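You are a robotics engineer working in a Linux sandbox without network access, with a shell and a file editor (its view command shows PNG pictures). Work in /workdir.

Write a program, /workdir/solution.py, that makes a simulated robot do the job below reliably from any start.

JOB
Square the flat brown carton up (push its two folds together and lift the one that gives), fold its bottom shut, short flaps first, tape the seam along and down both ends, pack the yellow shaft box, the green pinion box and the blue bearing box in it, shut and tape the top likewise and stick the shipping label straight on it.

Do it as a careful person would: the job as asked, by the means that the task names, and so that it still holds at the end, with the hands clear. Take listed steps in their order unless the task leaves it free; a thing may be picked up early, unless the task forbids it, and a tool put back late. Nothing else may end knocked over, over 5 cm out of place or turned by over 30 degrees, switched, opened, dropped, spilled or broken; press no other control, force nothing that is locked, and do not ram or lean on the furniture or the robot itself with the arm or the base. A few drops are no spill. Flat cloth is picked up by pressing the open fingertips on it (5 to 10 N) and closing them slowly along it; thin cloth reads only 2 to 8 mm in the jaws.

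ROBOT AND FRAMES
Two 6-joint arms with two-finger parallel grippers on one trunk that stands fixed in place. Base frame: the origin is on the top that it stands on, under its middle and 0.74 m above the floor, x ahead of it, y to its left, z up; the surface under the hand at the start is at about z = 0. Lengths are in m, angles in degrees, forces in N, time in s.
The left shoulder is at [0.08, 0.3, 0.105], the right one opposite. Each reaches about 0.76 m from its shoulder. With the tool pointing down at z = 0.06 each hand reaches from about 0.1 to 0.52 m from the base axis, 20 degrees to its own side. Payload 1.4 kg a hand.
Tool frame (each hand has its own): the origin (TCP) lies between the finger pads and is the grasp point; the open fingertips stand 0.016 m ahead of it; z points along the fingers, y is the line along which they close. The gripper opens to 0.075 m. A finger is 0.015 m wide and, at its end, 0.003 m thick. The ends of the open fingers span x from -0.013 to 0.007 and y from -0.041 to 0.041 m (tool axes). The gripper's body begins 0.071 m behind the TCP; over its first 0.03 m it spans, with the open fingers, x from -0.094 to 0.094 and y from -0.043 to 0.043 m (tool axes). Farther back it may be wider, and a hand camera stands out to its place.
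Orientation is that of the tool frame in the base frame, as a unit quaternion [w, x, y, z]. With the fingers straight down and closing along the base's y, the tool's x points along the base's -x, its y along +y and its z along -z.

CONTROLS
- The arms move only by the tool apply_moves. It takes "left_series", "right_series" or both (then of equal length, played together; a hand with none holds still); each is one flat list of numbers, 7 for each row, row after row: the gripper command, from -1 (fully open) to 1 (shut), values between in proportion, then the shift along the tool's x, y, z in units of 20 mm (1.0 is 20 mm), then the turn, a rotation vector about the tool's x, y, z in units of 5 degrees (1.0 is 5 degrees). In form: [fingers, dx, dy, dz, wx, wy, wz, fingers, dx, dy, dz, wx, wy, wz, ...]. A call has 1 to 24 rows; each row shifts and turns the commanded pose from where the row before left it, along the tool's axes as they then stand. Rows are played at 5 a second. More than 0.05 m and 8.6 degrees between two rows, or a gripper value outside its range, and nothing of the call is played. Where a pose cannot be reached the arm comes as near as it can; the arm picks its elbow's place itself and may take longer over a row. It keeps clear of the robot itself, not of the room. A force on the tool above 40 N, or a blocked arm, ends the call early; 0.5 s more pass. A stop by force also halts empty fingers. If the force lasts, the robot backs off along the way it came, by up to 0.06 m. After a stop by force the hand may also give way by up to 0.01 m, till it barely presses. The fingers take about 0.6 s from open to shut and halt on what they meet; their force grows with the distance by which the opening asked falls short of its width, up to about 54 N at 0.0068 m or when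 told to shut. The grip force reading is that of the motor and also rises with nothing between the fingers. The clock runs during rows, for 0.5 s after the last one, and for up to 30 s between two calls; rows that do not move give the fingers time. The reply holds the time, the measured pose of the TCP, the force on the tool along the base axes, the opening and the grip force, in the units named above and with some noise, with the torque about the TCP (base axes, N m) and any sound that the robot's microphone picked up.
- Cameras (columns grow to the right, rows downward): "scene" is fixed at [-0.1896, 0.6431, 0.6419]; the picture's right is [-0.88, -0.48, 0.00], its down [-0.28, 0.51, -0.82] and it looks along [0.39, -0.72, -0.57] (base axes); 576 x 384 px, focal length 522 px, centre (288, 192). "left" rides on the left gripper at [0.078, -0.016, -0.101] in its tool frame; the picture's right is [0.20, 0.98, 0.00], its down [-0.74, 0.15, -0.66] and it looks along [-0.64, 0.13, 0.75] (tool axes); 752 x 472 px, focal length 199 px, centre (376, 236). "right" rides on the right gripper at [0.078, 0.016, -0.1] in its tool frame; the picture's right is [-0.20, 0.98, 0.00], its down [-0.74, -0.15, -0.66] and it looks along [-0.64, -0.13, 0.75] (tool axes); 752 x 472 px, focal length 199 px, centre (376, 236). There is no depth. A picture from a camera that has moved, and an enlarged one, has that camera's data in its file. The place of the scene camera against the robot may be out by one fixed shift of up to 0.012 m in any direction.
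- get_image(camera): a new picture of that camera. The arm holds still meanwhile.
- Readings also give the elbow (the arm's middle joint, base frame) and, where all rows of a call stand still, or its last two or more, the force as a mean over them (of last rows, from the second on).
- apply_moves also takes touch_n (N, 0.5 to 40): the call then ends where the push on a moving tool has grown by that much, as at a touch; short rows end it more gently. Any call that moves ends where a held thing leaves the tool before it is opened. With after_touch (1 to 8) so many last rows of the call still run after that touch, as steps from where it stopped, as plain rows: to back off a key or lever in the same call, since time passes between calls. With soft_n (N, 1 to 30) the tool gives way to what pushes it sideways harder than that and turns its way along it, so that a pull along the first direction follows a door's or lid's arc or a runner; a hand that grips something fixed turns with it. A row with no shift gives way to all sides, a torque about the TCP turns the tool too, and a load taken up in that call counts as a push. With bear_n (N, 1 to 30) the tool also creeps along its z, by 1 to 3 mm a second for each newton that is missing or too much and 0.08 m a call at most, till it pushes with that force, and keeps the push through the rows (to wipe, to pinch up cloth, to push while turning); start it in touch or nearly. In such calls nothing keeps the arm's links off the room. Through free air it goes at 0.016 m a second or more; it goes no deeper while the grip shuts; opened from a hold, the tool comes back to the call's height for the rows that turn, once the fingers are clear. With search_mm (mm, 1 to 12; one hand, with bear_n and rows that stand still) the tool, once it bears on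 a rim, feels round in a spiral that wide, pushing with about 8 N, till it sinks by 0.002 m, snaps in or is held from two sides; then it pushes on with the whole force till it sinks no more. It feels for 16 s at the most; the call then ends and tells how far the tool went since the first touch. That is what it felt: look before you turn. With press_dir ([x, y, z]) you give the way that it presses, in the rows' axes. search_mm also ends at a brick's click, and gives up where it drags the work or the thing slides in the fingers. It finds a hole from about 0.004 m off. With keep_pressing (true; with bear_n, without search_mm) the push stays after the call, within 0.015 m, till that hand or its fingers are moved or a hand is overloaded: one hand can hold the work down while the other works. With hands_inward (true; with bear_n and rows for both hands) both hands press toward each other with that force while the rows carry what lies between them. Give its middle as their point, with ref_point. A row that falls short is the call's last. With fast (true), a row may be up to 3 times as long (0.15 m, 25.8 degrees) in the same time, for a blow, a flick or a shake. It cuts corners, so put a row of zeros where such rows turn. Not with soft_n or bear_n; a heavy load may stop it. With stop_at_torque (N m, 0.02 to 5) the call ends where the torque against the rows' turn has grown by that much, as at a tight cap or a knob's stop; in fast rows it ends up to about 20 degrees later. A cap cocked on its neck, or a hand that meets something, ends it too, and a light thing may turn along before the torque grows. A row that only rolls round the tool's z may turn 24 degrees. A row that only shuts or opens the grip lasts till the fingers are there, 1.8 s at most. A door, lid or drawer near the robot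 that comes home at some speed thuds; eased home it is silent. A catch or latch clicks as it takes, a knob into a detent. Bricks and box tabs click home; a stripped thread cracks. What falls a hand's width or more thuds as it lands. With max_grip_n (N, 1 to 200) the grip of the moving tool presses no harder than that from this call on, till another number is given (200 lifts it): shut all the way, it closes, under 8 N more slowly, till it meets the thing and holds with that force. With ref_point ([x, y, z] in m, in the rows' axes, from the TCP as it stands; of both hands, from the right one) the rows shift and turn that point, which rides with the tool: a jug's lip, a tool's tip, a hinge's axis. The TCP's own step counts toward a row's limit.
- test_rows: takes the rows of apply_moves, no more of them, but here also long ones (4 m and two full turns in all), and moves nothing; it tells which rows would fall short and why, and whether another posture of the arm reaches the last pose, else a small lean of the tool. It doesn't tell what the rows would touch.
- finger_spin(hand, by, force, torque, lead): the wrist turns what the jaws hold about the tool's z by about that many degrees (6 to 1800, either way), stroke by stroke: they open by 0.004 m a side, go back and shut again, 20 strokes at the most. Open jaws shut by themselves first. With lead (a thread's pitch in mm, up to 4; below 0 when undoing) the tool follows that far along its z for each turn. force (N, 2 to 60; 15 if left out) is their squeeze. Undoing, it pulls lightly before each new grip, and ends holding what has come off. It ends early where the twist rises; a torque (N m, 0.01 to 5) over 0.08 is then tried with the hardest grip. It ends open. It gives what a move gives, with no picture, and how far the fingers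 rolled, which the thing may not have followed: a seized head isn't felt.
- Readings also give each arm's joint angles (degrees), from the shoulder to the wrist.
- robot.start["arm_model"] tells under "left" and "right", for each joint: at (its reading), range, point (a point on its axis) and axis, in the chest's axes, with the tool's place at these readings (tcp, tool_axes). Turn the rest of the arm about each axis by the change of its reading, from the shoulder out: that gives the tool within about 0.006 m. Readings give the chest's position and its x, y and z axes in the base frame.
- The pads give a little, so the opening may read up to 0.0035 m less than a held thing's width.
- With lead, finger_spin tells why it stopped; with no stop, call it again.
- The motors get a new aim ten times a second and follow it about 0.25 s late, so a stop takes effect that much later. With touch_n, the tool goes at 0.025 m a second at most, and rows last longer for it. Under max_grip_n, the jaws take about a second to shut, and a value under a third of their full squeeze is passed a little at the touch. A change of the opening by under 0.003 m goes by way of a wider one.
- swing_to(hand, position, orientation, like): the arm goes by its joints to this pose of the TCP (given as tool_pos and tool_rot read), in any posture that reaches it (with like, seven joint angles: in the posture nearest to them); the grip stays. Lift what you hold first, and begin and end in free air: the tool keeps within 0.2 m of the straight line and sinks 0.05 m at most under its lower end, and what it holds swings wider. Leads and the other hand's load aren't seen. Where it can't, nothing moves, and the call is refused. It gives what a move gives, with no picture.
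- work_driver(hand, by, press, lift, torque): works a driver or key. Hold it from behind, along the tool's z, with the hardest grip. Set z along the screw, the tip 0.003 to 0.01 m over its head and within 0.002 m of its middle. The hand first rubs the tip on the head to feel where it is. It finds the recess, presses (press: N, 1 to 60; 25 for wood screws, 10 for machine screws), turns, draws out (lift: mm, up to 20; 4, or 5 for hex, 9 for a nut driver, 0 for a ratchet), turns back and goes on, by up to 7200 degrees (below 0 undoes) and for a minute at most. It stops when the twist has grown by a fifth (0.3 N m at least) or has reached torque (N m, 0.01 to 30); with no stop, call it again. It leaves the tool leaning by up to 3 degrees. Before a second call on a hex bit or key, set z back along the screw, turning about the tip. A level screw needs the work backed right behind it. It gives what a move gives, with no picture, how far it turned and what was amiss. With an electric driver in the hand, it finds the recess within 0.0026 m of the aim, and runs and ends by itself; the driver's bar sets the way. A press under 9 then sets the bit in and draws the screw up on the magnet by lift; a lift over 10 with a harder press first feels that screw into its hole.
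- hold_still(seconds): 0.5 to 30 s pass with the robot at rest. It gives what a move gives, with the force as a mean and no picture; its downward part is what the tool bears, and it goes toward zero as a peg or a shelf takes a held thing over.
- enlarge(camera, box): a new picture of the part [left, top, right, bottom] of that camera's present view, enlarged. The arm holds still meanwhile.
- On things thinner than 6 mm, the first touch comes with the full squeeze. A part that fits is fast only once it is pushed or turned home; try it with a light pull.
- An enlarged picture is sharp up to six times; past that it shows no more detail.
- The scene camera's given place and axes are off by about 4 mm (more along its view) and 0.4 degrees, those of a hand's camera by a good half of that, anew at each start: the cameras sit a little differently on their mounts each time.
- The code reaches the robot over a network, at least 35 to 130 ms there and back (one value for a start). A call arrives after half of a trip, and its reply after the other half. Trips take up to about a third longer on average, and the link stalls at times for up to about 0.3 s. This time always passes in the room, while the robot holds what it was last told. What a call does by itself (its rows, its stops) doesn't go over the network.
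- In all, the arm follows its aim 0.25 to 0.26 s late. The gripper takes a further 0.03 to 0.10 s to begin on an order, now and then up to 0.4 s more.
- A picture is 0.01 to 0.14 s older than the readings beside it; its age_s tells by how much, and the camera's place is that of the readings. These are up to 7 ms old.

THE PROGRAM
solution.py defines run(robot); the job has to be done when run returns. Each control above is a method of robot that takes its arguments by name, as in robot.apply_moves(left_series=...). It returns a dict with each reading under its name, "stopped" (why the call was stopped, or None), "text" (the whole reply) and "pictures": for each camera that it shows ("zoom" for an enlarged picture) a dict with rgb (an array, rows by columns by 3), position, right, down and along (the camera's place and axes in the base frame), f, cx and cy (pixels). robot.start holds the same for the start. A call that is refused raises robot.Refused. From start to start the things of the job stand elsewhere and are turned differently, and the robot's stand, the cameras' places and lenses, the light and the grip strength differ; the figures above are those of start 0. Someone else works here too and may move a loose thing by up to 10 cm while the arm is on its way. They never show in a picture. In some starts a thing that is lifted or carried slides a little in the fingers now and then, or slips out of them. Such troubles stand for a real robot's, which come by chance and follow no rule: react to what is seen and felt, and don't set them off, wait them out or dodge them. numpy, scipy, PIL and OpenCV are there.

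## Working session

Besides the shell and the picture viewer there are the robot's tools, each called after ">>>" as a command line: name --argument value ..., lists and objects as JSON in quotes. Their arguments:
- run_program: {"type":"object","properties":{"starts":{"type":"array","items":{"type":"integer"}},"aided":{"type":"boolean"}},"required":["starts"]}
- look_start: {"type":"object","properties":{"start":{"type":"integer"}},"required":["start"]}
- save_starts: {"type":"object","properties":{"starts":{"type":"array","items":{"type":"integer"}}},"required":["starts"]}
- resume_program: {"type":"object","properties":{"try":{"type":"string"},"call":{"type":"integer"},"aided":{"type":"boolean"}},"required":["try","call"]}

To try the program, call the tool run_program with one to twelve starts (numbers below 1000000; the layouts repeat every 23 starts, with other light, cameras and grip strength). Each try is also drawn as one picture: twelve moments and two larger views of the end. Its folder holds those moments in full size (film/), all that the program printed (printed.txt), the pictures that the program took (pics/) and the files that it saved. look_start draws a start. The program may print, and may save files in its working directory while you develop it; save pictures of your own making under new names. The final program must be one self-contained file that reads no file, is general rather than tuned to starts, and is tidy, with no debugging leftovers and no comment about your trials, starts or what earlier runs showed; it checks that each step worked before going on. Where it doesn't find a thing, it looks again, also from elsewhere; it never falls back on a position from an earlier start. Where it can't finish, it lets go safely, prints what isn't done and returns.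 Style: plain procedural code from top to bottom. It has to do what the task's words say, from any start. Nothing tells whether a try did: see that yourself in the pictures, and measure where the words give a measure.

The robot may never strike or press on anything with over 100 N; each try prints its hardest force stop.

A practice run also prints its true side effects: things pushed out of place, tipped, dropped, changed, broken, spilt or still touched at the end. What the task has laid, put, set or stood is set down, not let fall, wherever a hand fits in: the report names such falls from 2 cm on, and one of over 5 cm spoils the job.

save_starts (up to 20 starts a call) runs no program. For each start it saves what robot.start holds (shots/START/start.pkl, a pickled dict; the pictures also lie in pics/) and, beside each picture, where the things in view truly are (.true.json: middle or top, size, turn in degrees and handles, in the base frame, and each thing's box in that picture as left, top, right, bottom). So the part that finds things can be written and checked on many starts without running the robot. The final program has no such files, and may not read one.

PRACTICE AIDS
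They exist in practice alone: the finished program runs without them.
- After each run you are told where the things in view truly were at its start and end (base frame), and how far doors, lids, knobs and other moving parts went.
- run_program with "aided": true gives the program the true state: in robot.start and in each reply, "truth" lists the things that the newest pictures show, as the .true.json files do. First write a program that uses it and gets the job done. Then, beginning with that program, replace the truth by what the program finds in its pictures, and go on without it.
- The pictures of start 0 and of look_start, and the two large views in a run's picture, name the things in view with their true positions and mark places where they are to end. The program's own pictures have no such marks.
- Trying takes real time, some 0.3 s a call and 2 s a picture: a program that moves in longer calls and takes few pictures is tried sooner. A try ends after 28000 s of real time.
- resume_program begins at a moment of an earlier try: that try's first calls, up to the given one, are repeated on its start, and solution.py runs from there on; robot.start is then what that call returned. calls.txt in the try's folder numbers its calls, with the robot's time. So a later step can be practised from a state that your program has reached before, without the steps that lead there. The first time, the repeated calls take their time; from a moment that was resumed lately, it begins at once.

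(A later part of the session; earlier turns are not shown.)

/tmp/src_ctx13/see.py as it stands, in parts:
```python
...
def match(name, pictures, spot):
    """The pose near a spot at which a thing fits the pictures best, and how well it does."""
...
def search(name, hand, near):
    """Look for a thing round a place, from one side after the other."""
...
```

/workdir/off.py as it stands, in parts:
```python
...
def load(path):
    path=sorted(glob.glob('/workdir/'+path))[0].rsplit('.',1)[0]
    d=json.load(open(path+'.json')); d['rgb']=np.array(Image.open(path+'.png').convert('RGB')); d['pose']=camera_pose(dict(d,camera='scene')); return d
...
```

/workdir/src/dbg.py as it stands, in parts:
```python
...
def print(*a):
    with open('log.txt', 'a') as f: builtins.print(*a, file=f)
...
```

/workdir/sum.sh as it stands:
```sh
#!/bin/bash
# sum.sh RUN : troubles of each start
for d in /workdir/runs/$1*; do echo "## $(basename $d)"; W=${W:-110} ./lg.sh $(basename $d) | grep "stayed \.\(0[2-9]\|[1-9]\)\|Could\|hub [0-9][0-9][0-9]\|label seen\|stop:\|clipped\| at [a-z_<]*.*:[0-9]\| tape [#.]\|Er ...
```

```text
truly, at the end (base frame, m): flat brown carton middle [0.287, -0.076, 0.052], turned -156.0 degrees; shipping label middle [0.257, -0.046, 0.105], turned -65.0 degrees; flat brown carton front top flap middle [0.27, -0.036, 0.103], turned to 90.3 degrees (shut 90.0, open 0.0); flat brown carton back top flap middle [0.228, 0.041, 0.103], turned to 90.0 degrees (shut 90.0, open 0.0); flat brown carton left top flap middle [0.321, 0.033, 0.099], turned to 90.0 degrees (shut 90.0, open 0.0); flat brown carton right top flap middle [0.176, -0.028, 0.098], turned to 91.8 degrees (shut 90.0, open 0.0); flat brown carton back wall middle [0.211, 0.08, 0.052], turned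 to 92.3 degrees (shut 90.0, open 0.0); flat brown carton left wall middle [0.36, 0.052, 0.052], turned to 87.7 degrees (shut 90.0, open 0.0)
truly, parts that move: flat brown carton back bottom flap turns from 90 (shut) to 0 (open) degrees: 0 at the start, -1.5 to 90.3 on the way, 90 at the end; flat brown carton front bottom flap turns from 90 (shut) to 0 (open) degrees: 0 at the start, -1.4 to 90 on the way, 90 at the end; flat brown carton left bottom flap turns from 90 (shut) to 0 (open) degrees: 0 at the start, 0 to 148 on the way, 89.7 at the end; flat brown carton back wall turns from 90 (shut) to 0 (open) degrees: 178 at the start, 45 to 178 on the way, 92.3 at the end; flat brown carton left wall turns from 90 (shut) to 0 (open) degrees: 2 at the start, 2 to 135 on the way, 87.7 at the end; flat brown carton back top flap turns from 90 (shut) to 0 (open) degrees: 0 at the start, -1.2 to 90.3 on the way, 90 at the end; flat brown carton front top flap turns from 90 (shut) to 0 (open) degrees: 0 at the start, 0 to 90.3 on the way, 90.3 at the end; flat brown carton left top flap turns from 90 (shut) to 0 (open) degrees: 0 at the start, 0 to 122.4 on the way, 90 at the end

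start 146: the program ran to its end; ended at 803 s after 502 calls; force stops 0; side effects: none; picture: runs/080_start146/film.png
truly, at the start (base frame, m): flat brown carton middle [0.235, 0.155, 0.002], turned 90.0 degrees; yellow shaft box middle [0.077, -0.152, 0.017], turned -17.0 degrees; flat brown carton inside top [0.28, 0.155, 0.089], turned 90.0 degrees; green pinion box middle [0.214, -0.155, 0.015], turned -161.0 degrees; blue bearing box middle [0.182, -0.001, 0.01], turned -172.0 degrees; shipping label middle [0.092, 0.55, 0.075], turned 90.0 degrees; flat brown carton back bottom flap middle [0.329, 0.325, 0.012], turned to 0.0 degrees (shut 90.0, open 0.0); flat brown carton front bottom flap middle [0.329, 0.155, 0.002], turned to 0.0 degrees (shut 90.0, open 0.0); flat brown carton back wall middle [0.235, 0.325, 0.012], turned to 178.0 degrees (shut 90.0, open 0.0); flat brown carton left bottom flap middle [0.325, 0.12, 0.009], turned to 0.0 degrees (shut 90.0, open 0.0); flat brown carton left wall middle [0.235, 0.12, 0.009], turned to 2.0 degrees (shut 90.0, open 0.0); flat brown carton back top flap middle [0.141, 0.325, 0.012], turned to 0.0 degrees (shut 90.0, open 0.0); flat brown carton front top flap middle [0.141, 0.155, 0.002], turned to 0.0 degrees (shut 90.0, open 0.0); flat brown carton left top flap middle [0.145, 0.12, 0.009], turned to 0.0 degrees (shut 90.0, open 0.0); red tape gun middle [0.28, 0.636, 0.029], turned -82.0 degrees; label feeder middle [0.059, 0.55, 0.038], turned 90.0 degrees
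truly, at the end (base frame, m): flat brown carton middle [0.281, -0.082, 0.052], turned -155.0 degrees; shipping label middle [0.245, -0.047, 0.105], turned -64.0 degrees; flat brown carton front top flap middle [0.262, -0.043, 0.103], turned to 90.2 degrees (shut 90.0, open 0.0); flat brown carton left top flap middle [0.314, 0.029, 0.099], turned to 89.9 degrees (shut 90.0, open 0.0); flat brown carton back top flap middle [0.223, 0.035, 0.103], turned to 90.0 degrees (shut 90.0, open 0.0); flat brown carton right top flap middle [0.172, -0.037, 0.099], turned to 89.9 degrees (shut 90.0, open 0.0); flat brown carton back wall middle [0.205, 0.074, 0.052], turned to 90.7 degrees (shut 90.0, open 0.0); flat brown carton left wall middle [0.353, 0.048, 0.052], turned to 89.3 degrees (shut 90.0, open 0.0)
truly, parts that move: flat brown carton back bottom flap turns from 90 (shut) to 0 (open) degrees: 0 at the start, 0 to 90.3 on the way, 90 at the end; flat brown carton front bottom flap turns from 90 (shut) to 0 (open) degrees: 0 at the start, 0 to 90.3 on the way, 90 at the end; flat brown carton back wall turns from 90 (shut) to 0 (open) degrees: 178 at the start, 45 to 178 on the way, 90.7 at the end; flat brown carton left bottom flap turns from 90 (shut) to 0 (open) degrees: 0 at the start, 0 to 146.8 on the way, 89.8 at the end; flat brown carton left wall turns from 90 (shut) to 0 (open) degrees: 2 at the start, 2 to 135 on the way, 89.3 at the end; flat brown carton back top flap turns from 90 (shut) to 0 (open) degrees: 0 at the start, -1.3 to 90.3 on the way, 90 at the end; flat brown carton front top flap turns from 90 (shut) to 0 (open) degrees: 0 at the start, 0 to 90.3 on the way, 90.2 at the end; flat brown carton left top flap turns from 90 (shut) to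 0 (open) degrees: 0 at the start, 0 to 124.5 on the way, 89.9 at the end

start 147: the program ran to its end; ended at 806 s after 496 calls; force stops 0; side effects: none; picture: runs/080_start147/film.png
truly, at the start (base frame, m): flat brown carton middle [0.235, 0.205, 0.002], turned 90.0 degrees; yellow shaft box middle [0.38, -0.093, 0.017], turned 98.0 degrees; flat brown carton inside top [0.28, 0.205, 0.089], turned 90.0 degrees; green pinion box middle [0.285, -0.07, 0.015], turned 102.0 degrees; blue bearing box middle [0.175, 0.026, 0.01], turned 40.0 degrees; shipping label middle [0.092, 0.6, 0.075], turned 90.0 degrees; flat brown carton back bottom flap middle [0.329, 0.375, 0.012], turned to 0.0 degrees (shut 90.0, open 0.0); flat brown carton front bottom flap middle [0.329, 0.205, 0.002], turned to 0.0 degrees (shut 90.0, open 0.0); flat brown carton left bottom flap middle [0.325, 0.17, 0.009], turned to 0.0 degrees (shut 90.0, open 0.0); flat brown carton back wall middle [0.235, 0.375, 0.012], turned to 178.0 degrees (shut 90.0, open 0.0); flat brown carton left wall middle [0.235, 0.17, 0.009], turned to 2.0 degrees (shut 90.0, open 0.0); flat brown carton back top flap middle [0.141, 0.375, 0.012], turned to 0.0 degrees (shut 90.0, open 0.0); flat brown carton front top flap middle [0.141, 0.205, 0.002], turned to 0.0 degrees (shut 90.0, open 0.0); flat brown carton left top flap middle [0.145, 0.17, 0.009], turned to 0.0 degrees (shut 90.0, open 0.0); red tape gun middle [0.28, 0.686, 0.029], turned -82.0 degrees
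truly, at the end (base frame, m): flat brown carton middle [0.281, -0.08, 0.052], turned -154.0 degrees; shipping label middle [0.254, -0.045, 0.105], turned -64.0 degrees; flat brown carton front top flap middle [0.262, -0.042, 0.103], turned to 90.2 degrees (shut 90.0, open 0.0); flat brown carton left top flap middle [0.313, 0.032, 0.099], turned to 89.9 degrees (shut 90.0, open 0.0); flat brown carton back top flap middle [0.223, 0.037, 0.103], turned to 90.0 degrees (shut 90.0, open 0.0); flat brown carton right top flap middle [0.172, -0.037, 0.099], turned to 89.9 degrees (shut 90.0, open 0.0); flat brown carton back wall middle [0.204, 0.075, 0.052], turned to 90.0 degrees (shut 90.0, open 0.0); flat brown carton left wall middle [0.352, 0.052, 0.052], turned to 90.0 degrees (shut 90.0, open 0.0)
truly, parts that move: flat brown carton back bottom flap turns from 90 (shut) to 0 (open) degrees: 0 at the start, -0.1 to 90.3 on the way, 90 at the end; flat brown carton front bottom flap turns from 90 (shut) to 0 (open) degrees: 0 at the start, 0 to 90.3 on the way, 90 at the end; flat brown carton left bottom flap turns from 90 (shut) to 0 (open) degrees: 0 at the start, 0 to 146.3 on the way, 89.7 at the end; flat brown carton back wall turns from 90 (shut) to 0 (open) degrees: 178 at the start, 45 to 178 on the way, 90 at the end; flat brown carton left wall turns from 90 (shut) to 0 (open) degrees: 2 at the start, 2 to 135 on the way, 90 at the end; flat brown carton back top flap turns from 90 (shut) to 0 (open) degrees: 0 at the start, -1.2 to 90.3 on the way, 90 at the end; flat brown carton front top flap turns from 90 (shut) to 0 (open) degrees: 0 at the start, 0 to 90.3 on the way, 90.2 at the end; flat brown carton left top flap turns from 90 (shut) to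 0 (open) degrees: 0 at the start, 0 to 126.2 on the way, 89.9 at the end

start 148: the program ran to its end; ended at 821 s after 508 calls; force stops 0; side effects: none; picture: runs/080_start148/film.png
truly, at the start (base frame, m): flat brown carton middle [0.235, 0.155, 0.002], turned 90.0 degrees; flat brown carton inside top [0.28, 0.155, 0.089], turned 90.0 degrees; green pinion box middle [0.375, -0.13, 0.015], turned 85.0 degrees; blue bearing box middle [0.262, -0.043, 0.01], turned -55.0 degrees; shipping label middle [0.092, 0.55, 0.075], turned 90.0 degrees; flat brown carton back bottom flap middle [0.329, 0.325, 0.012], turned to 0.0 degrees (shut 90.0, open 0.0); flat brown carton front bottom flap middle [0.329, 0.155, 0.002], turned to 0.0 degrees (shut 90.0, open 0.0); flat brown carton back wall middle [0.235, 0.325, 0.012], turned to 178.0 degrees (shut 90.0, open 0.0); flat brown carton left bottom flap middle [0.325, 0.12, 0.009], turned to 0.0 degrees (shut 90.0, open 0.0); flat brown carton left wall middle [0.235, 0.12, 0.009], turned to 2.0 degrees (shut 90.0, open 0.0); flat brown carton back top flap middle [0.141, 0.325, 0.012], turned to 0.0 degrees (shut 90.0, open 0.0); flat brown carton front top flap middle [0.141, 0.155, 0.002], turned to 0.0 degrees (shut 90.0, open 0.0); flat brown carton left top flap middle [0.145, 0.12, 0.009], turned to 0.0 degrees (shut 90.0, open 0.0); red tape gun middle [0.28, 0.636, 0.029], turned -82.0 degrees; label feeder middle [0.059, 0.55, 0.038], turned 90.0 degrees
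truly, at the end (base frame, m): flat brown carton middle [0.286, -0.077, 0.052], turned -156.0 degrees; shipping label middle [0.261, -0.04, 0.105], turned -65.0 degrees; flat brown carton front top flap middle [0.268, -0.037, 0.103], turned to 90.2 degrees (shut 90.0, open 0.0); flat brown carton left top flap middle [0.321, 0.031, 0.099], turned to 89.9 degrees (shut 90.0, open 0.0); flat brown carton back top flap middle [0.228, 0.04, 0.103], turned to 90.0 degrees (shut 90.0, open 0.0); flat brown carton right top flap middle [0.175, -0.028, 0.099], turned to 89.9 degrees (shut 90.0, open 0.0); flat brown carton back wall middle [0.21, 0.08, 0.052], turned to 92.3 degrees (shut 90.0, open 0.0); flat brown carton left wall middle [0.36, 0.05, 0.052], turned to 87.7 degrees (shut 90.0, open 0.0)
truly, parts that move: flat brown carton back bottom flap turns from 90 (shut) to 0 (open) degrees: 0 at the start, -1.5 to 90.3 on the way, 90 at the end; flat brown carton front bottom flap turns from 90 (shut) to 0 (open) degrees: 0 at the start, -1.5 to 90.3 on the way, 90 at the end; flat brown carton back wall turns from 90 (shut) to 0 (open) degrees: 178 at the start, 45 to 178 on the way, 92.3 at the end; flat brown carton left bottom flap turns from 90 (shut) to 0 (open) degrees: 0 at the start, 0 to 148.1 on the way, 89.8 at the end; flat brown carton left wall turns from 90 (shut) to 0 (open) degrees: 2 at the start, 2 to 135 on the way, 87.7 at the end; flat brown carton back top flap turns from 90 (shut) to 0 (open) degrees: 0 at the start, -2.8 to 90.3 on the way, 90 at the end; flat brown carton front top flap turns from 90 (shut) to 0 (open) degrees: 0 at the start, 0 to 90.3 on the way, 90.2 at the end; flat brown carton left top flap turns from 90 (shut) to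 0 (open) degrees: 0 at the start, 0 to 121.4 on the way, 89.9 at the end

start 151: the program ran to its end; ended at 870 s after 533 calls; force stops 0; side effects: none; picture: runs/080_start151/film.png
truly, at the start (base frame, m): yellow shaft box middle [0.288, -0.213, 0.017], turned 74.0 degrees; flat brown carton inside top [0.23, 0.155, 0.089], turned 90.0 degrees; green pinion box middle [0.194, -0.046, 0.015], turned 143.0 degrees; blue bearing box middle [0.135, -0.189, 0.01], turned -52.0 degrees; shipping label middle [0.042, 0.55, 0.075], turned 90.0 degrees; flat brown carton back bottom flap middle [0.279, 0.325, 0.012], turned to 0.0 degrees (shut 90.0, open 0.0); flat brown carton front bottom flap middle [0.279, 0.155, 0.002], turned to 0.0 degrees (shut 90.0, open 0.0); flat brown carton back wall middle [0.185, 0.325, 0.012], turned to 178.0 degrees (shut 90.0, open 0.0); flat brown carton left bottom flap middle [0.275, 0.12, 0.009], turned to 0.0 degrees (shut 90.0, open 0.0); flat brown carton left wall middle [0.185, 0.12, 0.009], turned to 2.0 degrees (shut 90.0, open 0.0); flat brown carton back top flap middle [0.091, 0.325, 0.012], turned to 0.0 degrees (shut 90.0, open 0.0); flat brown carton front top flap middle [0.091, 0.155, 0.002], turned to 0.0 degrees (shut 90.0, open 0.0); red tape gun middle [0.23, 0.636, 0.029], turned -82.0 degrees; flat brown carton left top flap middle [0.095, 0.12, 0.009], turned to 0.0 degrees (shut 90.0, open 0.0)
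truly, at the end (base frame, m): flat brown carton middle [0.286, -0.074, 0.052], turned -157.0 degrees; shipping label middle [0.271, -0.032, 0.105], turned -67.0 degrees; flat brown carton front top flap middle [0.269, -0.035, 0.103], turned to 90.2 degrees (shut 90.0, open 0.0); flat brown carton back top flap middle [0.235, 0.045, 0.103], turned to 90.0 degrees (shut 90.0, open 0.0); flat brown carton left top flap middle [0.325, 0.036, 0.099], turned to 89.9 degrees (shut 90.0, open 0.0); flat brown carton right top flap middle [0.179, -0.025, 0.099], turned to 89.9 degrees (shut 90.0, open 0.0); flat brown carton back wall middle [0.218, 0.085, 0.052], turned to 90.4 degrees (shut 90.0, open 0.0); flat brown carton left wall middle [0.364, 0.053, 0.052], turned to 89.6 degrees (shut 90.0, open 0.0)
truly, parts that move: flat brown carton back bottom flap turns from 90 (shut) to 0 (open) degrees: 0 at the start, -1.5 to 90.3 on the way, 90 at the end; flat brown carton front bottom flap turns from 90 (shut) to 0 (open) degrees: 0 at the start, -1.5 to 90.3 on the way, 90 at the end; flat brown carton back wall turns from 90 (shut) to 0 (open) degrees: 178 at the start, 45 to 178 on the way, 90.4 at the end; flat brown carton left bottom flap turns from 90 (shut) to 0 (open) degrees: 0 at the start, 0 to 146.9 on the way, 89.7 at the end; flat brown carton left wall turns from 90 (shut) to 0 (open) degrees: 2 at the start, 2 to 135 on the way, 89.6 at the end; flat brown carton back top flap turns from 90 (shut) to 0 (open) degrees: 0 at the start, -2 to 90.3 on the way, 90 at the end; flat brown carton front top flap turns from 90 (shut) to 0 (open) degrees: 0 at the start, -0.2 to 90.3 on the way, 90.2 at the end; flat brown carton left top flap turns from 90 (shut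) to 0 (open) degrees: 0 at the start, 0 to 124.8 on the way, 89.9 at the end

start 154: the program ran to its end; ended at 857 s after 494 calls; force stops 0; side effects: none; picture: runs/080_start154/film.png
truly, at the start (base frame, m): flat brown carton middle [0.185, 0.155, 0.002], turned 90.0 degrees; yellow shaft box middle [0.186, -0.221, 0.017], turned -93.0 degrees; flat brown carton inside top [0.23, 0.155, 0.089], turned 90.0 degrees; green pinion box middle [0.11, -0.139, 0.015], turned 66.0 degrees; blue bearing box middle [0.257, -0.051, 0.01], turned 169.0 degrees; shipping label middle [0.042, 0.55, 0.075], turned 90.0 degrees; flat brown carton back bottom flap middle [0.279, 0.325, 0.012], turned to 0.0 degrees (shut 90.0, open 0.0); flat brown carton front bottom flap middle [0.279, 0.155, 0.002], turned to 0.0 degrees (shut 90.0, open 0.0); flat brown carton back wall middle [0.185, 0.325, 0.012], turned to 178.0 degrees (shut 90.0, open 0.0); flat brown carton left bottom flap middle [0.275, 0.12, 0.009], turned to 0.0 degrees (shut 90.0, open 0.0); flat brown carton left wall middle [0.185, 0.12, 0.009], turned to 2.0 degrees (shut 90.0, open 0.0); flat brown carton back top flap middle [0.091, 0.325, 0.012], turned to 0.0 degrees (shut 90.0, open 0.0); flat brown carton front top flap middle [0.091, 0.155, 0.002], turned to 0.0 degrees (shut 90.0, open 0.0); red tape gun middle [0.23, 0.636, 0.029], turned -82.0 degrees; flat brown carton left top flap middle [0.095, 0.12, 0.009], turned to 0.0 degrees (shut 90.0, open 0.0)
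truly, at the end (base frame, m): flat brown carton middle [0.278, -0.08, 0.052], turned -154.0 degrees; shipping label middle [0.246, -0.045, 0.105], turned -63.0 degrees; flat brown carton front top flap middle [0.26, -0.041, 0.103], turned to 90.2 degrees (shut 90.0, open 0.0); flat brown carton left top flap middle [0.309, 0.03, 0.099], turned to 89.9 degrees (shut 90.0, open 0.0); flat brown carton back top flap middle [0.216, 0.035, 0.103], turned to 90.0 degrees (shut 90.0, open 0.0); flat brown carton right top flap middle [0.166, -0.036, 0.099], turned to 89.9 degrees (shut 90.0, open 0.0); flat brown carton back wall middle [0.197, 0.074, 0.052], turned to 92.2 degrees (shut 90.0, open 0.0); flat brown carton left wall middle [0.348, 0.05, 0.052], turned to 87.8 degrees (shut 90.0, open 0.0)
truly, parts that move: flat brown carton back bottom flap turns from 90 (shut) to 0 (open) degrees: 0 at the start, 0 to 90.3 on the way, 90 at the end; flat brown carton front bottom flap turns from 90 (shut) to 0 (open) degrees: 0 at the start, 0 to 90.3 on the way, 90 at the end; flat brown carton back wall turns from 90 (shut) to 0 (open) degrees: 178 at the start, 45 to 178 on the way, 92.2 at the end; flat brown carton left bottom flap turns from 90 (shut) to 0 (open) degrees: 0 at the start, 0 to 148.3 on the way, 89.8 at the end; flat brown carton left wall turns from 90 (shut) to 0 (open) degrees: 2 at the start, 2 to 135 on the way, 87.8 at the end; flat brown carton back top flap turns from 90 (shut) to 0 (open) degrees: 0 at the start, -1.4 to 90.3 on the way, 90 at the end; flat brown carton front top flap turns from 90 (shut) to 0 (open) degrees: 0 at the start, 0 to 90.3 on the way, 90.2 at the end; flat brown carton left top flap turns from 90 (shut) to 0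 (open) degrees: 0 at the start, 0 to 125.6 on the way, 89.9 at the end

start 156: the program ran to its end; ended at 684 s after 414 calls; force stops 0; side effects: spares carton back bottom is still touched; spares carton front bottom is still touched; spares gun is still touched; picture: runs/080_start156/film.png
truly, at the start (base frame, m): yellow shaft box middle [0.118, -0.111, 0.017], turned -150.0 degrees; flat brown carton inside top [0.28, 0.205, 0.089], turned 90.0 degrees; green pinion box middle [0.227, 0.028, 0.015], turned 129.0 degrees; blue bearing box middle [0.348, -0.197, 0.01], turned -6.0 degrees; shipping label middle [0.092, 0.6, 0.075], turned 90.0 degrees; flat brown carton back bottom flap middle [0.329, 0.375, 0.012], turned to 0.0 degrees (shut 90.0, open 0.0); flat brown carton front bottom flap middle [0.329, 0.205, 0.002], turned to 0.0 degrees (shut 90.0, open 0.0); flat brown carton left bottom flap middle [0.325, 0.17, 0.009], turned to 0.0 degrees (shut 90.0, open 0.0); flat brown carton back wall middle [0.235, 0.375, 0.012], turned to 178.0 degrees (shut 90.0, open 0.0); flat brown carton left wall middle [0.235, 0.17, 0.009], turned to 2.0 degrees (shut 90.0, open 0.0); flat brown carton back top flap middle [0.141, 0.375, 0.012], turned to 0.0 degrees (shut 90.0, open 0.0); flat brown carton front top flap middle [0.141, 0.205, 0.002], turned to 0.0 degrees (shut 90.0, open 0.0); flat brown carton left top flap middle [0.145, 0.17, 0.009], turned to 0.0 degrees (shut 90.0, open 0.0); red tape gun middle [0.28, 0.686, 0.029], turned -82.0 degrees
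truly, at the end (base frame, m): flat brown carton middle [0.278, -0.087, 0.138], turned 23.0 degrees; yellow shaft box middle [0.253, -0.381, 0.017], turned 179.0 degrees; flat brown carton inside top [0.245, -0.007, 0.182], turned 23.0 degrees; green pinion box middle [0.287, -0.308, 0.015], turned -91.0 degrees; blue bearing box middle [0.363, -0.308, 0.01], turned -90.0 degrees; shipping label middle [0.092, 0.6, 0.075], turned 90.0 degrees; flat brown carton right bottom flap middle [0.32, 0.026, 0.184], turned to 90.0 degrees (shut 90.0, open 0.0); red tape gun middle [0.105, -0.06, 0.348], turned 177.0 degrees; flat brown carton right wall middle [0.36, 0.041, 0.136], turned to 87.7 degrees (shut 90.0, open 0.0); flat brown carton back bottom flap middle [0.234, 0.036, 0.188], turned to 90.3 degrees (shut 90.0, open 0.0); flat brown carton front bottom flap middle [0.262, -0.048, 0.197], turned to 77.8 degrees (shut 90.0, open 0.0); flat brown carton right top flap middle [0.359, 0.041, 0.046], turned to -0.2 degrees (shut 90.0, open 0.0); flat brown carton front top flap middle [0.276, -0.086, 0.044], turned to 2.4 degrees (shut 90.0, open 0.0)
truly, parts that move: flat brown carton back bottom flap turns from 90 (shut) to 0 (open) degrees: 0 at the start, 0 to 90.3 on the way, 90.3 at the end; flat brown carton front bottom flap turns from 90 (shut) to 0 (open) degrees: 0 at the start, 0 to 84.7 on the way, 77.8 at the end; flat brown carton left bottom flap turns from 90 (shut) to 0 (open) degrees: 0 at the start, 0 to 147.1 on the way, 90 at the end; flat brown carton back wall turns from 90 (shut) to 0 (open) degrees: 178 at the start, 45 to 178 on the way, 92.3 at the end; flat brown carton left wall turns from 90 (shut) to 0 (open) degrees: 2 at the start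, 2 to 135 on the way, 87.7 at the end; flat brown carton back top flap turns from 90 (shut) to 0 (open) degrees: 0 at the start, -1.8 to 1.6 on the way, -1.8 at the end; flat brown carton front top flap turns from 90 (shut) to 0 (open) degrees: 0 at the start, 0 to 2.4 on the way, 2.4 at the end; flat brown carton left top flap turns from 90 (shut) to 0 (open) degrees: 0 at the start, 0 to 3 on the way, 1.1 at the end

start 158: the program ran to its end; ended at 829 s after 505 calls; force stops 0; side effects: none; picture: runs/080_start158/film.png
truly, at the start (base frame, m): flat brown carton middle [0.185, 0.155, 0.002], turned 90.0 degrees; yellow shaft box middle [0.224, -0.195, 0.017], turned -66.0 degrees; flat brown carton inside top [0.23, 0.155, 0.089], turned 90.0 degrees; green pinion box middle [0.148, -0.038, 0.015], turned 133.0 degrees; blue bearing box middle [0.319, -0.009, 0.01], turned -179.0 degrees; shipping label middle [0.042, 0.55, 0.075], turned 90.0 degrees; flat brown carton back bottom flap middle [0.279, 0.325, 0.012], turned to 0.0 degrees (shut 90.0, open 0.0); flat brown carton front bottom flap middle [0.279, 0.155, 0.002], turned to 0.0 degrees (shut 90.0, open 0.0); flat brown carton back wall middle [0.185, 0.325, 0.012], turned to 178.0 degrees (shut 90.0, open 0.0); flat brown carton left bottom flap middle [0.275, 0.12, 0.009], turned to 0.0 degrees (shut 90.0, open 0.0); flat brown carton left wall middle [0.185, 0.12, 0.009], turned to 2.0 degrees (shut 90.0, open 0.0); flat brown carton back top flap middle [0.091, 0.325, 0.012], turned to 0.0 degrees (shut 90.0, open 0.0); flat brown carton front top flap middle [0.091, 0.155, 0.002], turned to 0.0 degrees (shut 90.0, open 0.0); flat brown carton left top flap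 middle [0.095, 0.12, 0.009], turned to 0.0 degrees (shut 90.0, open 0.0); red tape gun middle [0.23, 0.636, 0.029], turned -82.0 degrees
truly, at the end (base frame, m): flat brown carton middle [0.285, -0.077, 0.052], turned -155.0 degrees; shipping label middle [0.257, -0.04, 0.105], turned -63.0 degrees; flat brown carton back top flap middle [0.23, 0.041, 0.103], turned to 90.0 degrees (shut 90.0, open 0.0); flat brown carton front top flap middle [0.267, -0.038, 0.103], turned to 90.1 degrees (shut 90.0, open 0.0); flat brown carton left top flap middle [0.319, 0.035, 0.099], turned to 89.8 degrees (shut 90.0, open 0.0); flat brown carton back wall middle [0.211, 0.081, 0.052], turned to 90.2 degrees (shut 90.0, open 0.0); flat brown carton right top flap middle [0.177, -0.031, 0.099], turned to 89.8 degrees (shut 90.0, open 0.0); flat brown carton left wall middle [0.359, 0.053, 0.052], turned to 89.8 degrees (shut 90.0, open 0.0)
truly, parts that move: flat brown carton back bottom flap turns from 90 (shut) to 0 (open) degrees: 0 at the start, -1.3 to 90.3 on the way, 90 at the end; flat brown carton front bottom flap turns from 90 (shut) to 0 (open) degrees: 0 at the start, -0.5 to 90.3 on the way, 90 at the end; flat brown carton back wall turns from 90 (shut) to 0 (open) degrees: 178 at the start, 45 to 178 on the way, 90.2 at the end; flat brown carton left bottom flap turns from 90 (shut) to 0 (open) degrees: 0 at the start, 0 to 146.8 on the way, 89.7 at the end; flat brown carton left wall turns from 90 (shut) to 0 (open) degrees: 2 at the start, 2 to 135 on the way, 89.8 at the end; flat brown carton back top flap turns from 90 (shut) to 0 (open) degrees: 0 at the start, -1.3 to 90.3 on the way, 90 at the end; flat brown carton front top flap turns from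 90 (shut) to 0 (open) degrees: 0 at the start, 0 to 90.3 on the way, 90.1 at the end; flat brown carton left top flap turns from 90 (shut) to 0 (open) degrees: 0 at the start, 0 to 125 on the way, 89.8 at the end

start 160: the program ran to its end; ended at 916 s after 545 calls; force stops 0; side effects: none; picture: runs/080_start160/film.png
truly, at the start (base frame, m): flat brown carton middle [0.185, 0.155, 0.002], turned 90.0 degrees; yellow shaft box middle [0.18, -0.186, 0.017], turned -87.0 degrees; flat brown carton inside top [0.23, 0.155, 0.089], turned 90.0 degrees; green pinion box middle [0.203, -0.026, 0.015], turned -139.0 degrees; blue bearing box middle [0.321, -0.021, 0.01], turned -93.0 degrees; shipping label middle [0.042, 0.55, 0.075], turned 90.0 degrees; flat brown carton back bottom flap middle [0.279, 0.325, 0.012], turned to 0.0 degrees (shut 90.0, open 0.0); flat brown carton front bottom flap middle [0.279, 0.155, 0.002], turned to 0.0 degrees (shut 90.0, open 0.0); flat brown carton back wall middle [0.185, 0.325, 0.012], turned to 178.0 degrees (shut 90.0, open 0.0); flat brown carton left bottom flap middle [0.275, 0.12, 0.009], turned to 0.0 degrees (shut 90.0, open 0.0); flat brown carton left wall middle [0.185, 0.12, 0.009], turned to 2.0 degrees (shut 90.0, open 0.0); flat brown carton back top flap middle [0.091, 0.325, 0.012], turned to 0.0 degrees (shut 90.0, open 0.0); flat brown carton front top flap middle [0.091, 0.155, 0.002], turned to 0.0 degrees (shut 90.0, open 0.0); flat brown carton left top flap middle [0.095, 0.12, 0.009], turned to 0.0 degrees (shut 90.0, open 0.0); red tape gun middle [0.23, 0.636, 0.029], turned -82.0 degrees
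truly, at the end (base frame, m): flat brown carton middle [0.284, -0.079, 0.052], turned -156.0 degrees; shipping label middle [0.259, -0.037, 0.105], turned -65.0 degrees; flat brown carton back top flap middle [0.229, 0.04, 0.103], turned to 90.0 degrees (shut 90.0, open 0.0); flat brown carton front top flap middle [0.267, -0.039, 0.103], turned to 90.2 degrees (shut 90.0, open 0.0); flat brown carton left top flap middle [0.32, 0.031, 0.099], turned to 89.9 degrees (shut 90.0, open 0.0); flat brown carton back wall middle [0.212, 0.079, 0.052], turned to 90.8 degrees (shut 90.0, open 0.0); flat brown carton right top flap middle [0.176, -0.031, 0.099], turned to 89.9 degrees (shut 90.0, open 0.0); flat brown carton left wall middle [0.359, 0.049, 0.052], turned to 89.2 degrees (shut 90.0, open 0.0)
truly, parts that move: flat brown carton back bottom flap turns from 90 (shut) to 0 (open) degrees: 0 at the start, 0 to 90.3 on the way, 90 at the end; flat brown carton front bottom flap turns from 90 (shut) to 0 (open) degrees: 0 at the start, 0 to 90.3 on the way, 90 at the end; flat brown carton back wall turns from 90 (shut) to 0 (open) degrees: 178 at the start, 45 to 178 on the way, 90.8 at the end; flat brown carton left bottom flap turns from 90 (shut) to 0 (open) degrees: 0 at the start, -0.2 to 146.9 on the way, 89.7 at the end; flat brown carton left wall turns from 90 (shut) to 0 (open) degrees: 2 at the start, 2 to 135 on the way, 89.2 at the end; flat brown carton back top flap turns from 90 (shut) to 0 (open) degrees: 0 at the start, -1 to 90.3 on the way, 90 at the end; flat brown carton front top flap turns from 90 (shut) to 0 (open) degrees: 0 at the start, -0.1 to 90.3 on the way, 90.2 at the end; flat brown carton left top flap turns from 90 (shut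) to 0 (open) degrees: 0 at the start, -1.3 to 126.9 on the way, 89.9 at the end
```

```bash
cd /workdir && C=900 ./sum.sh 080; cat lg.sh; grep -n "== call" runs/080_start156/log.txt
```

```text
## 080_start139
3  stop: (right hand): the arm was blocked (hand on something outside);Could not tape the bottom: the roller has run off the seam.;at tape_seam:2149 with_gun:2106 lay_tape:2071 stick:2025 roll:2015;2  tape #+;label seen .0 7549;Done.;

## 080_start142
tape #+.#+.#+;tape #+;label seen .0 7474;Done.;

## 080_start144
tape #+.#+;tape #+;label seen .0 7831;Done.;

## 080_start145
tape #+.#+.#+;TEXT 560 right hand out of reach, approached as far as the arm can: row 2 (row 2: the arm would meet the robo;stop: right hand out of reach, approached as far as the arm can: row 2 (row 2: the arm would meet the robot's;hub 179 2738 2285 1827;stop: aside -.011;stop: aside .022;tape #+;label seen .0 8098;Done.;

## 080_start146
2  tape #+;label seen -1.2 7968;Done.;

## 080_start147
2  tape #+;label seen .0 7812;Done.;

## 080_start148
2  tape #+.#+;label seen -2.0 7850;Done.;

## 080_start151
hub 360 2820 2293 1872;2  tape #+;label seen .0 7762;Done.;

## 080_start154
2  tape #+;label seen -1.5 7837;Done.;

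## 080_start156
hub 160 2742 3131 1304;2  stop: (right hand): the arm was blocked (hand on something outside);Could not tape the bottom: the roller has run off the seam.;at tape_seam:2149 with_gun:2106 lay_tape:2071 stick:2026 roll:2015;hub 282 2677 2272 1848;stop: (left hand): the held thing left the tool;Could not tape the bottom: the roller has run off the seam.;at tape_seam:2149 with_gun:2106 lay_tape:2077 roll:2015;Could not tape the bottom: the roller has run off the seam.;at tape_seam:2149 with_gun:2106 lay_tape:2077 roll:2015;Not done: tape the bottom, stand it upright, pack the boxes, fold the top shut, tape the top, stick the label ;

## 080_start158
tape #+;TEXT 530 right hand out of reach, approached as far as the arm can: row 1 (row 1: the arm would meet the robo;stop: right hand out of reach, approached as far as the arm can: row 1 (row 1: the arm would meet the robot's;tape #+;label seen -2.3 7954;Done.;

## 080_start160
tape #+.#+;tape #+;label seen -1.6 7797;Done.;

#!/bin/bash
# lg.sh RUN_startN [from] [to] : short log
f=$(ls -d /workdir/runs/$1* | head -1); [ -d /workdir/runs/$1 ] && f=/workdir/runs/$1
sed -n "/${2:-.}/,/${3:-NOTHING}/p" $f/log.txt | sed -E 's/ ([lr])\[[^]]*\] e\[/ \1[/g; s/ F\[[^]]*\]//g; s/s\/[0-9]+\]/]/; s/ [bt]\[(-?[0-4]\??,?){4}\]//g; s/0\.([0-9])/.\1/g; s/^ +/ /' | grep -v "^ option\|^ track" | cut -c1-${W:-130}
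2:== call 68: calibrated
12:== call 70: find the things
27:== call 110: make room
56:== call 178: square the carton up
64:== call 191: stand it bottom up
70:== call 203: flaps
83:== call 228: flaps
84:== call 228: fold the bottom shut
96:== call 248: trouble
140:== call 353: trouble
170:== call 414: trouble
172:== call 414: end
```

```bash
cd /workdir && sed -n '78,172p' runs/080_start156/log.txt | cut -c1-210 | grep -v "^   saw\|^   track"
```

```text
   pair 1473 871 cost 0.19 0.27 room 0.030
[350s/618] bent: l[0.245 0.025 0.203] e[7 -15 34] 8d F[-1 0 5] r[0.258 -0.007 0.203] e[10 9 33] 7d F[1 -1 5] | K[0.248 0.013 0.136] yaw28 up-z~0 c89 b[90,85,90,84] t[-0?,1,1,0]
[352s/620] free: l[0.218 0.077 0.26 ] e[-3 0 1] 1d F[1 1 0] r[0.283 -0.056 0.262] e[1 -2 3] 1d F[3 -1 2] | K[0.249 0.012 0.137] yaw28 up-z~0 c89 b[88,48,88,47] t[-0?,1,1,-0]
   carton 0.92 c87 err [3 1 0] [0 0 5] c-1.8
   carton 0.92 c87 err [3 1 0] [0 0 1] c-1.8
== call 228: flaps
== call 228: fold the bottom shut
   hub 160 2742 3131 1304
   option right 162 cost 1.05 margin 37 room 0.003
[394s/696] hold: r[0.328 0.054 0.195] e[37 46 78] 20d F[2 3 11] | K[0.244 0.005 0.136] yaw27 up-z~0 c88 b[90,79,90,89] t[-0,2,1?,-1]
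#246 d[-1 6 1] a78 err[-6 8 -3] K[-11 -3] -2 
   stop: stopped in row 3 (right hand): the arm was blocked (hand on something outside); the commanded pose is now the measured one
#247 d[-0 19 -29] a80 err[-5 7 -2] K[-5 2] -4 
   stop: stopped in row 13 (right hand): the arm was blocked (hand on something outside); the commanded pose is now the measured one
#248 d[-5 18 -34] a78 err[-5 7 -2] K[-6 0] -10 
Could not tape the bottom: the roller has run off the seam.
      at tape_seam:2149 with_gun:2106 lay_tape:2071 stick:2026 roll:2015
== call 248: trouble
   settle left 0.025 2.8
   swing left None [0.    0.161]
   settle right 0.020 5.4
   swing right None [0.002 0.378]
   carton 0.90 c87 err [3 2 0] [ 0  0 -1] c-0.8
      flaps [90, 90, 90, 90] [90, 50, 90, 90] 4.3
      flaps [90, 50, 90, 90] [90, 50, 90, 50] 1.9
   carton 0.91 c87 err [2 3 0] [ 0  0 -2] c-0.8
   pair 263 1680 cost 0.38 0.20 room 0.186
[451s/816] squeeze: l[0.255 0.064 0.139] e[-6 17 -8] 5d F[1 12 2] r[0.262 -0.119 0.139] e[7 -9 -5] 3d F[2 -14 3] | K[0.259 -0.024 0.136] yaw3 up-z~0 c90 b[88,48,87,52] t[-0,0,1?,0]
[453s/818] half: l[0.235 0.074 0.139] e[-10 12 -9] 5d F[0 12 2] r[0.274 -0.103 0.139] e[9 -9 -5] 3d F[-2 -10 1] | K[0.254 -0.011 0.137] yaw13 up-z~0 c90 b[87,48,87,51] t[-0,0,1?,1]
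[454s/821] carried: l[0.215 0.082 0.139] e[-14 8 -11] 5d F[-2 8 2] r[0.284 -0.084 0.14 ] e[10 -9 -4] 3d F[1 -8 0] | K[0.249 0.002 0.137] yaw24 up-z~0 c90 b[87,48,88,51] t[-0,0,1?,0]
   carton 0.93 c87 err [3 0 0] [0 0 4] c-3.1
   carton 0.92 c87 err [3 0 0] [0 0 1] c-3.1
[463s/838] brought: | K[0.249 0.002 0.137] yaw24 up-z~0 c90 b[87,48,88,51] t[-0,0,1?,0]
   hub 282 2677 2272 1848
   option left 374 cost 0.08 margin 25 room 0.071
   stop: stopped in row 8 (left hand): the held thing left the tool; the commanded pose is now the measured one
   option left 390 cost 0.12 margin 22 room 0.071
   hub 0 2472 2494 1718
   option right 162 cost 1.03 margin 38 room 0.003
[566s/1007] hold: r[0.333 0.037 0.194] e[40 47 76] 20d F[2 2 12] | K[0.244 -0.007 0.136] yaw23 up-z~0 c88 b[90,79,90,90] t[-0,2,1?,-2]
#342 d[4 4 -4] a77 err[-6 4 -5] K[-11 -4] -2 
#343 d[-5 -1 -0] a76 err[-8 5 -5] K[-11 -4] -2 
#344 d[-2 -1 -2] a76 err[-9 5 -4] K[-11 -4] -2 rip
#345 d[-3 1 -2] a77 err[-9 5 -4] K[-11 -4] -2 rip
#346 d[-2 3 -9] a77 err[-8 5 -5] K[-11 -4] -2 rip
#347 d[-2 3 -10] a78 err[-9 5 -4] K[-11 -4] -2 rip
#348 d[-3 0 -8] a77 err[-9 5 -5] K[-11 -4] -2 
#349 d[3 -1 -6] a78 err[-8 5 -4] K[-11 -4] -2 
#350 d[ 3 1 -12] a78 err[-9 5 -5] K[-11 -4] -2 
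#351 d[ 5 5 -17] a79 err[-9 5 -5] K[-11 -4] -2 
#352 d[ 6 6 -23] a79 err[-8 6 -5] K[-10 -4] -2 
#353 d[ 7 6 -27] a79 err[-8 6 -5] K[-9 -4] -2 
Could not tape the bottom: the roller has run off the seam.
      at tape_seam:2149 with_gun:2106 lay_tape:2077 roll:2015
== call 353: trouble
   carton 0.92 c87 err [ 3 -1  0] [ 0  0 -1] c-2.6
      flaps [90, 90, 90, 90] [90, 50, 90, 90] 4.1
   carton 0.89 c87 err [4 0 0] [ 0  0 -1] c-2.6
   pair 2854 91 cost 0.46 0.63 room 0.135
[623s/1123] squeeze: l[0.274 0.088 0.14 ] e[5 18 -9] 5d F[3 12 3] r[0.238 -0.092 0.142] e[-11 -29 -16] 7d F[-2 -11 2] | K[0.254 0.001 0.139] yaw-9 up-z~2 c90 b[87,44,88,53] t[-0,0,1?,-0]
[626s/1126] half: l[0.246 0.093 0.135] e[-4 26 -22] 7d F[2 8 1] r[0.263 -0.089 0.141] e[2 -21 -9] 6d F[1 -6 0] | K[0.256 0.005 0.139] yaw6 up-z~1 c89 b[88,44,87,53] t[-0?,0,1,-1]
[628s/1129] carried: l[0.213 0.086 0.136] e[-17 31 -25] 8d F[-3 9 -1] r[0.285 -0.086 0.137] e[13 -22 -9] 6d F[2 -8 -2] | K[0.25 0.003 0.137] yaw23 up-z~0 c90 b[88,44,87,53] t[-0?,0,1,-1]
   carton 0.92 c87 err [3 0 0] [0 0 4] c-2.5
   carton 0.92 c87 err [3 0 0] [0 0 0] c-2.5
[635s/1143] brought: | K[0.25 0.003 0.137] yaw23 up-z~0 c90 b[88,44,87,53] t[-0,0,1?,-1]
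   hub 0 2668 2706 1624
   option right 161 cost 0.99 margin 29 room 0.004
[672s/1204] hold: r[0.335 0.04 0.194] e[42 51 76] 21d F[2 2 12] | K[0.246 -0.006 0.136] yaw22 up-z~0 c88 b[90,78,90,90] t[-0,2,1?,-2]
#403 d[3 3 -5] a77 err[-6 6 -4] K[-10 -5] -1 
#404 d[-4 0 -0] a76 err[-7 7 -3] K[-10 -5] -1 
#405 d[-0 0 -1] a77 err[-8 7 -2] K[-10 -5] -1 rip
#406 d[-1 0 -1] a77 err[-9 6 -3] K[-10 -5] -1 rip
#407 d[-1 4 -7] a77 err[-9 7 -3] K[-10 -5] -1 rip
#408 d[-0 2 -9] a77 err[-9 7 -3] K[-10 -5] -1 rip
#409 d[1 -2 -4] a78 err[-9 7 -3] K[-10 -5] -1 
#410 d[5 -1 -7] a78 err[-8 7 -4] K[-10 -5] -1 
#411 d[ 5 3 -13] a78 err[-8 7 -3] K[-9 -5] -1 
#412 d[ 7 6 -19] a79 err[-9 7 -4] K[-9 -5] -1 
#413 d[ 7 7 -24] a79 err[-8 7 -5] K[-9 -5] -1 
#414 d[ 8 7 -27] a80 err[-9 7 -4] K[-8 -6] -1 
Could not tape the bottom: the roller has run off the seam.
      at tape_seam:2149 with_gun:2106 lay_tape:2077 roll:2015
== call 414: trouble
Not done: tape the bottom, stand it upright, pack the boxes, fold the top shut, tape the top, stick the label on, put things back
== call 414: end
```

```bash
cd /workdir && sed -n '/fold the bottom shut/,/trouble/p' runs/080_start139/log.txt | cut -c1-230 | grep -v "^   saw\|^   track"; grep -l "hand on something outside" runs/07[0-9]*/log.txt runs/08*/log.txt
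```

```text
== call 220: fold the bottom shut
   pair 10 1680 cost 0.45 0.22 room 0.173
[365s/693] squeeze: l[0.212 0.1 0.149] e[-20 26 -11] 7d F[-2 10 2] r[0.289 -0.065 0.138] e[11 -10 -6] 3d F[3 -9 -1] | K[0.247 0.018 0.138] yaw27 up-z~1 c90 b[89,50,87,44] t[-1,-1,1,1]
[366s/695] half: l[0.214 0.093 0.15 ] e[-19 28 -9] 7d F[-3 10 -2] r[0.289 -0.072 0.138] e[13 -7 -6] 3d F[6 -7 1] | K[0.249 0.012 0.138] yaw26 up-z~1 c90 b[89,50,87,44] t[-1,1,1,1]
[368s/698] carried: l[0.215 0.085 0.15 ] e[-18 28 -9] 6d F[-2 7 3] r[0.287 -0.082 0.137] e[13 -8 -6] 3d F[4 -6 2] | K[0.248 0.002 0.138] yaw25 up-z~1 c91 b[89,50,88,44] t[-1?,3,1,1]
   carton 0.94 c87 err [4 2 0] [0 0 3] c-3.2
   carton 0.92 c87 err [4 2 0] [0 0 0] c-3.2
[377s/716] brought: | K[0.246 0.002 0.137] yaw25 up-z~0 c90 b[89,50,87,44] t[-1,2,1?,1]
   hub 16 2414 2451 1636
   option right 162 cost 1.03 margin 38 room 0.003
   stop: stopped in row 14 (right hand): the arm was blocked (hand on something outside); the commanded pose is now the measured one
[412s/784] hold: r[0.34 0.059 0.221] e[0 0 0] 0d F[1 1 2] | K[0.245 0.004 0.137] yaw23 up-z~0 c91 b[89,64,89,62] t[-1?,1,1,1?]
   stop: stopped in row 12 (right hand): the arm was blocked (hand on something outside); the commanded pose is now the measured one
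#251 d[10 21 -34] a79 err[-3 5 -3] K[-12 -0] -5 
   stop: stopped in row 12 (right hand): the arm was blocked (hand on something outside); the commanded pose is now the measured one
#252 d[13 24 -38] a80 err[-3 5 -3] K[-14 -0] -7 
Could not tape the bottom: the roller has run off the seam.
      at tape_seam:2149 with_gun:2106 lay_tape:2071 stick:2025 roll:2015
== call 252: trouble
runs/071_start48/log.txt
runs/080_start139/log.txt
runs/080_start156/log.txt
```

```bash
cd /workdir && cat > holds.py <<'P'
import glob,re,pickle,sys,numpy as np
for d in sorted(glob.glob(f'runs/{sys.argv[1]}_*')):
    L=open(d+'/log.txt').read().splitlines()
    R=pickle.load(open(d+'/rec.pkl','rb'))
    out=[]
    for l in L:
        if ' hold: ' in l and 'w0.00' not in l:
            t=int(re.match(r'\[(\d+)s',l)[1])
            rs=[r for r in R if r[0]=='right' and t-0.6<r[1]<t+12]
            f=re.search(r'up([+-])z.* b\[(.*?)\] t\[(.*?)\]',l)
            fl=(f[2] if f[1]=='-' else f[3]).split(',')[1::2] if f else '?'
            roll=[np.degrees(np.arcsin(r[3][2,1])) for r in rs]
            lag=[1000*np.linalg.norm(r[2][:3,3]-r[3][:3,3]) for r in rs]
            out.append(f"{'/'.join(fl)} roll {roll[0]:.0f},{roll[min(4,len(roll)-1)]:.0f} lag {lag[0]:.0f},{max(lag):.0f}")
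    print(d[5:].replace('start',''),int(d.split('start')[1])%23,' | '.join(out))
P
python3 holds.py '0[78][049]'
```

```text
070_23 0 90/90 roll 1,1 lag 90,90
070_24 1 90/90 roll 1,1 lag 86,87 | 90/90 roll 48,49 lag 68,68 | 90/90 roll 1,1 lag 83,89
070_25 2 
070_30 7 90/90 roll 0,1 lag 88,89 | 90/90 roll 0,1 lag 85,88
070_33 10 90/90 roll 0,0 lag 84,86 | 90/90 roll 1,0 lag 82,85 | 90/90 roll 33,33 lag 49,49
070_35 12 90/90 roll 1,1 lag 88,90
074_101 9 90/90 roll 1,1 lag 84,85 | 90/90 roll 0,0 lag 82,88 | 90/90 roll 33,33 lag 51,51
074_102 10 90/90 roll 1,1 lag 86,87 | 90/90 roll 1,1 lag 83,86 | 90/90 roll 33,33 lag 50,50
074_103 11 90/90 roll 1,1 lag 89,89
074_106 14 89/90 roll 1,1 lag 81,82 | 89/90 roll 0,0 lag 71,78 | 90/90 roll 33,34 lag 52,52
074_107 15 90/90 roll 1,1 lag 82,83 | 90/90 roll 1,1 lag 74,80 | 90/90 roll 34,34 lag 56,56
074_108 16 90/90 roll 1,1 lag 86,86 | 89/90 roll 0,0 lag 68,75 | 90/90 roll 32,33 lag 47,47
074_110 18 85/90 roll 0,0 lag 92,93 | 90/90 roll 1,1 lag 85,89 | 90/90 roll 33,33 lag 53,53
074_112 20 90/90 roll 1,1 lag 83,85 | 90/90 roll 0,1 lag 79,86
074_113 21 89/90 roll 0,1 lag 84,86 | 90/90 roll 48,49 lag 66,66 | 90/90 roll 1,1 lag 81,87 | 90/90 roll 33,33 lag 50,50
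074_92 0 90/90 roll 0,0 lag 85,87 | 90/90 roll 0,0 lag 82,88 | 90/90 roll 34,34 lag 52,52
074_97 5 89/90 roll 0,1 lag 84,84 | 90/90 roll 1,1 lag 82,82
074_99 7 90/90 roll 1,1 lag 85,87 | 90/90 roll 1,1 lag 86,90 | 90/90 roll 34,34 lag 55,55
079_115 0 90/90 roll 0,0 lag 85,87 | 90/90 roll 0,0 lag 84,87 | 90/90 roll 0,0 lag 84,87 | 90/90 roll 33,34 lag 51,51
079_117 2 90/90 roll 0,0 lag 87,89 | 90/90 roll -0,0 lag 86,90
079_118 3 90/90 roll 0,1 lag 85,87 | 90/90 roll 1,1 lag 83,90
079_120 5 89/90 roll 0,1 lag 84,86 | 90/90 roll 49,49 lag 66,66 | 90/90 roll 1,1 lag 82,91 | 90/90 roll 34,34 lag 52,52
079_126 11 89/90 roll 0,1 lag 85,86 | 90/90 roll 1,1 lag 81,88 | 90/90 roll 33,34 lag 48,48
079_127 12 90/89 roll -1,0 lag 87,87 | 90/90 roll 0,0 lag 85,89 | 90/90 roll 34,35 lag 53,53
079_129 14 90/90 roll 1,1 lag 88,88 | 90/90 roll 1,1 lag 69,75
079_130 15 90/90 roll 1,1 lag 89,89 | 90/90 roll 1,1 lag 80,86
079_132 17 90/90 roll 0,1 lag 85,85 | 90/90 roll 0,1 lag 82,85
079_134 19 90/90 roll 1,1 lag 90,90 | 89/90 roll -0,0 lag 83,89 | 90/90 roll 33,34 lag 51,51
079_136 21 90/90 roll 1,1 lag 83,84 | 90/90 roll 1,1 lag 85,91
079_143 5 89/90 roll 0,1 lag 84,86 | 89/90 roll 0,1 lag 83,89
080_139 1 64/62 roll -0,-1 lag 0,22 | 90/90 roll 0,1 lag 87,90 | 90/90 roll 0,1 lag 86,91 | 90/90 roll 34,34 lag 53,53
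080_142 4 90/90 roll 1,1 lag 84,84 | 90/90 roll 1,1 lag 64,70 | 90/90 roll 32,33 lag 46,46
080_144 6 88/90 roll -0,1 lag 86,87 | 90/90 roll 49,49 lag 65,65 | 89/90 roll -0,1 lag 86,88
080_145 7 87/90 roll 0,0 lag 92,92 | 90/90 roll 0,1 lag 88,92
080_146 8 90/90 roll 0,1 lag 84,86 | 90/90 roll 0,0 lag 82,86 | 90/90 roll 33,33 lag 49,49
080_147 9 90/90 roll 0,1 lag 83,84 | 90/90 roll 1,1 lag 82,85
080_148 10 90/90 roll 0,1 lag 86,87 | 90/90 roll 48,48 lag 67,67 | 90/90 roll 0,1 lag 85,88
080_151 13 90/90 roll 1,1 lag 83,84 | 89/90 roll 0,1 lag 71,77 | 90/90 roll 33,33 lag 52,52
080_154 16 90/90 roll 1,1 lag 82,83 | 90/90 roll 1,1 lag 77,84
080_156 18 79/89 roll -0,-2 lag 93,93 | 79/90 roll -0,0 lag 93,93 | 78/90 roll -0,0 lag 95,95
080_158 20 89/90 roll -0,1 lag 87,89 | 90/90 roll 0,0 lag 83,89 | 90/90 roll 33,33 lag 51,51
080_160 22 90/90 roll 0,1 lag 85,86 | 90/90 roll 0,0 lag 82,86 | 90/90 roll 33,33 lag 50,50
```

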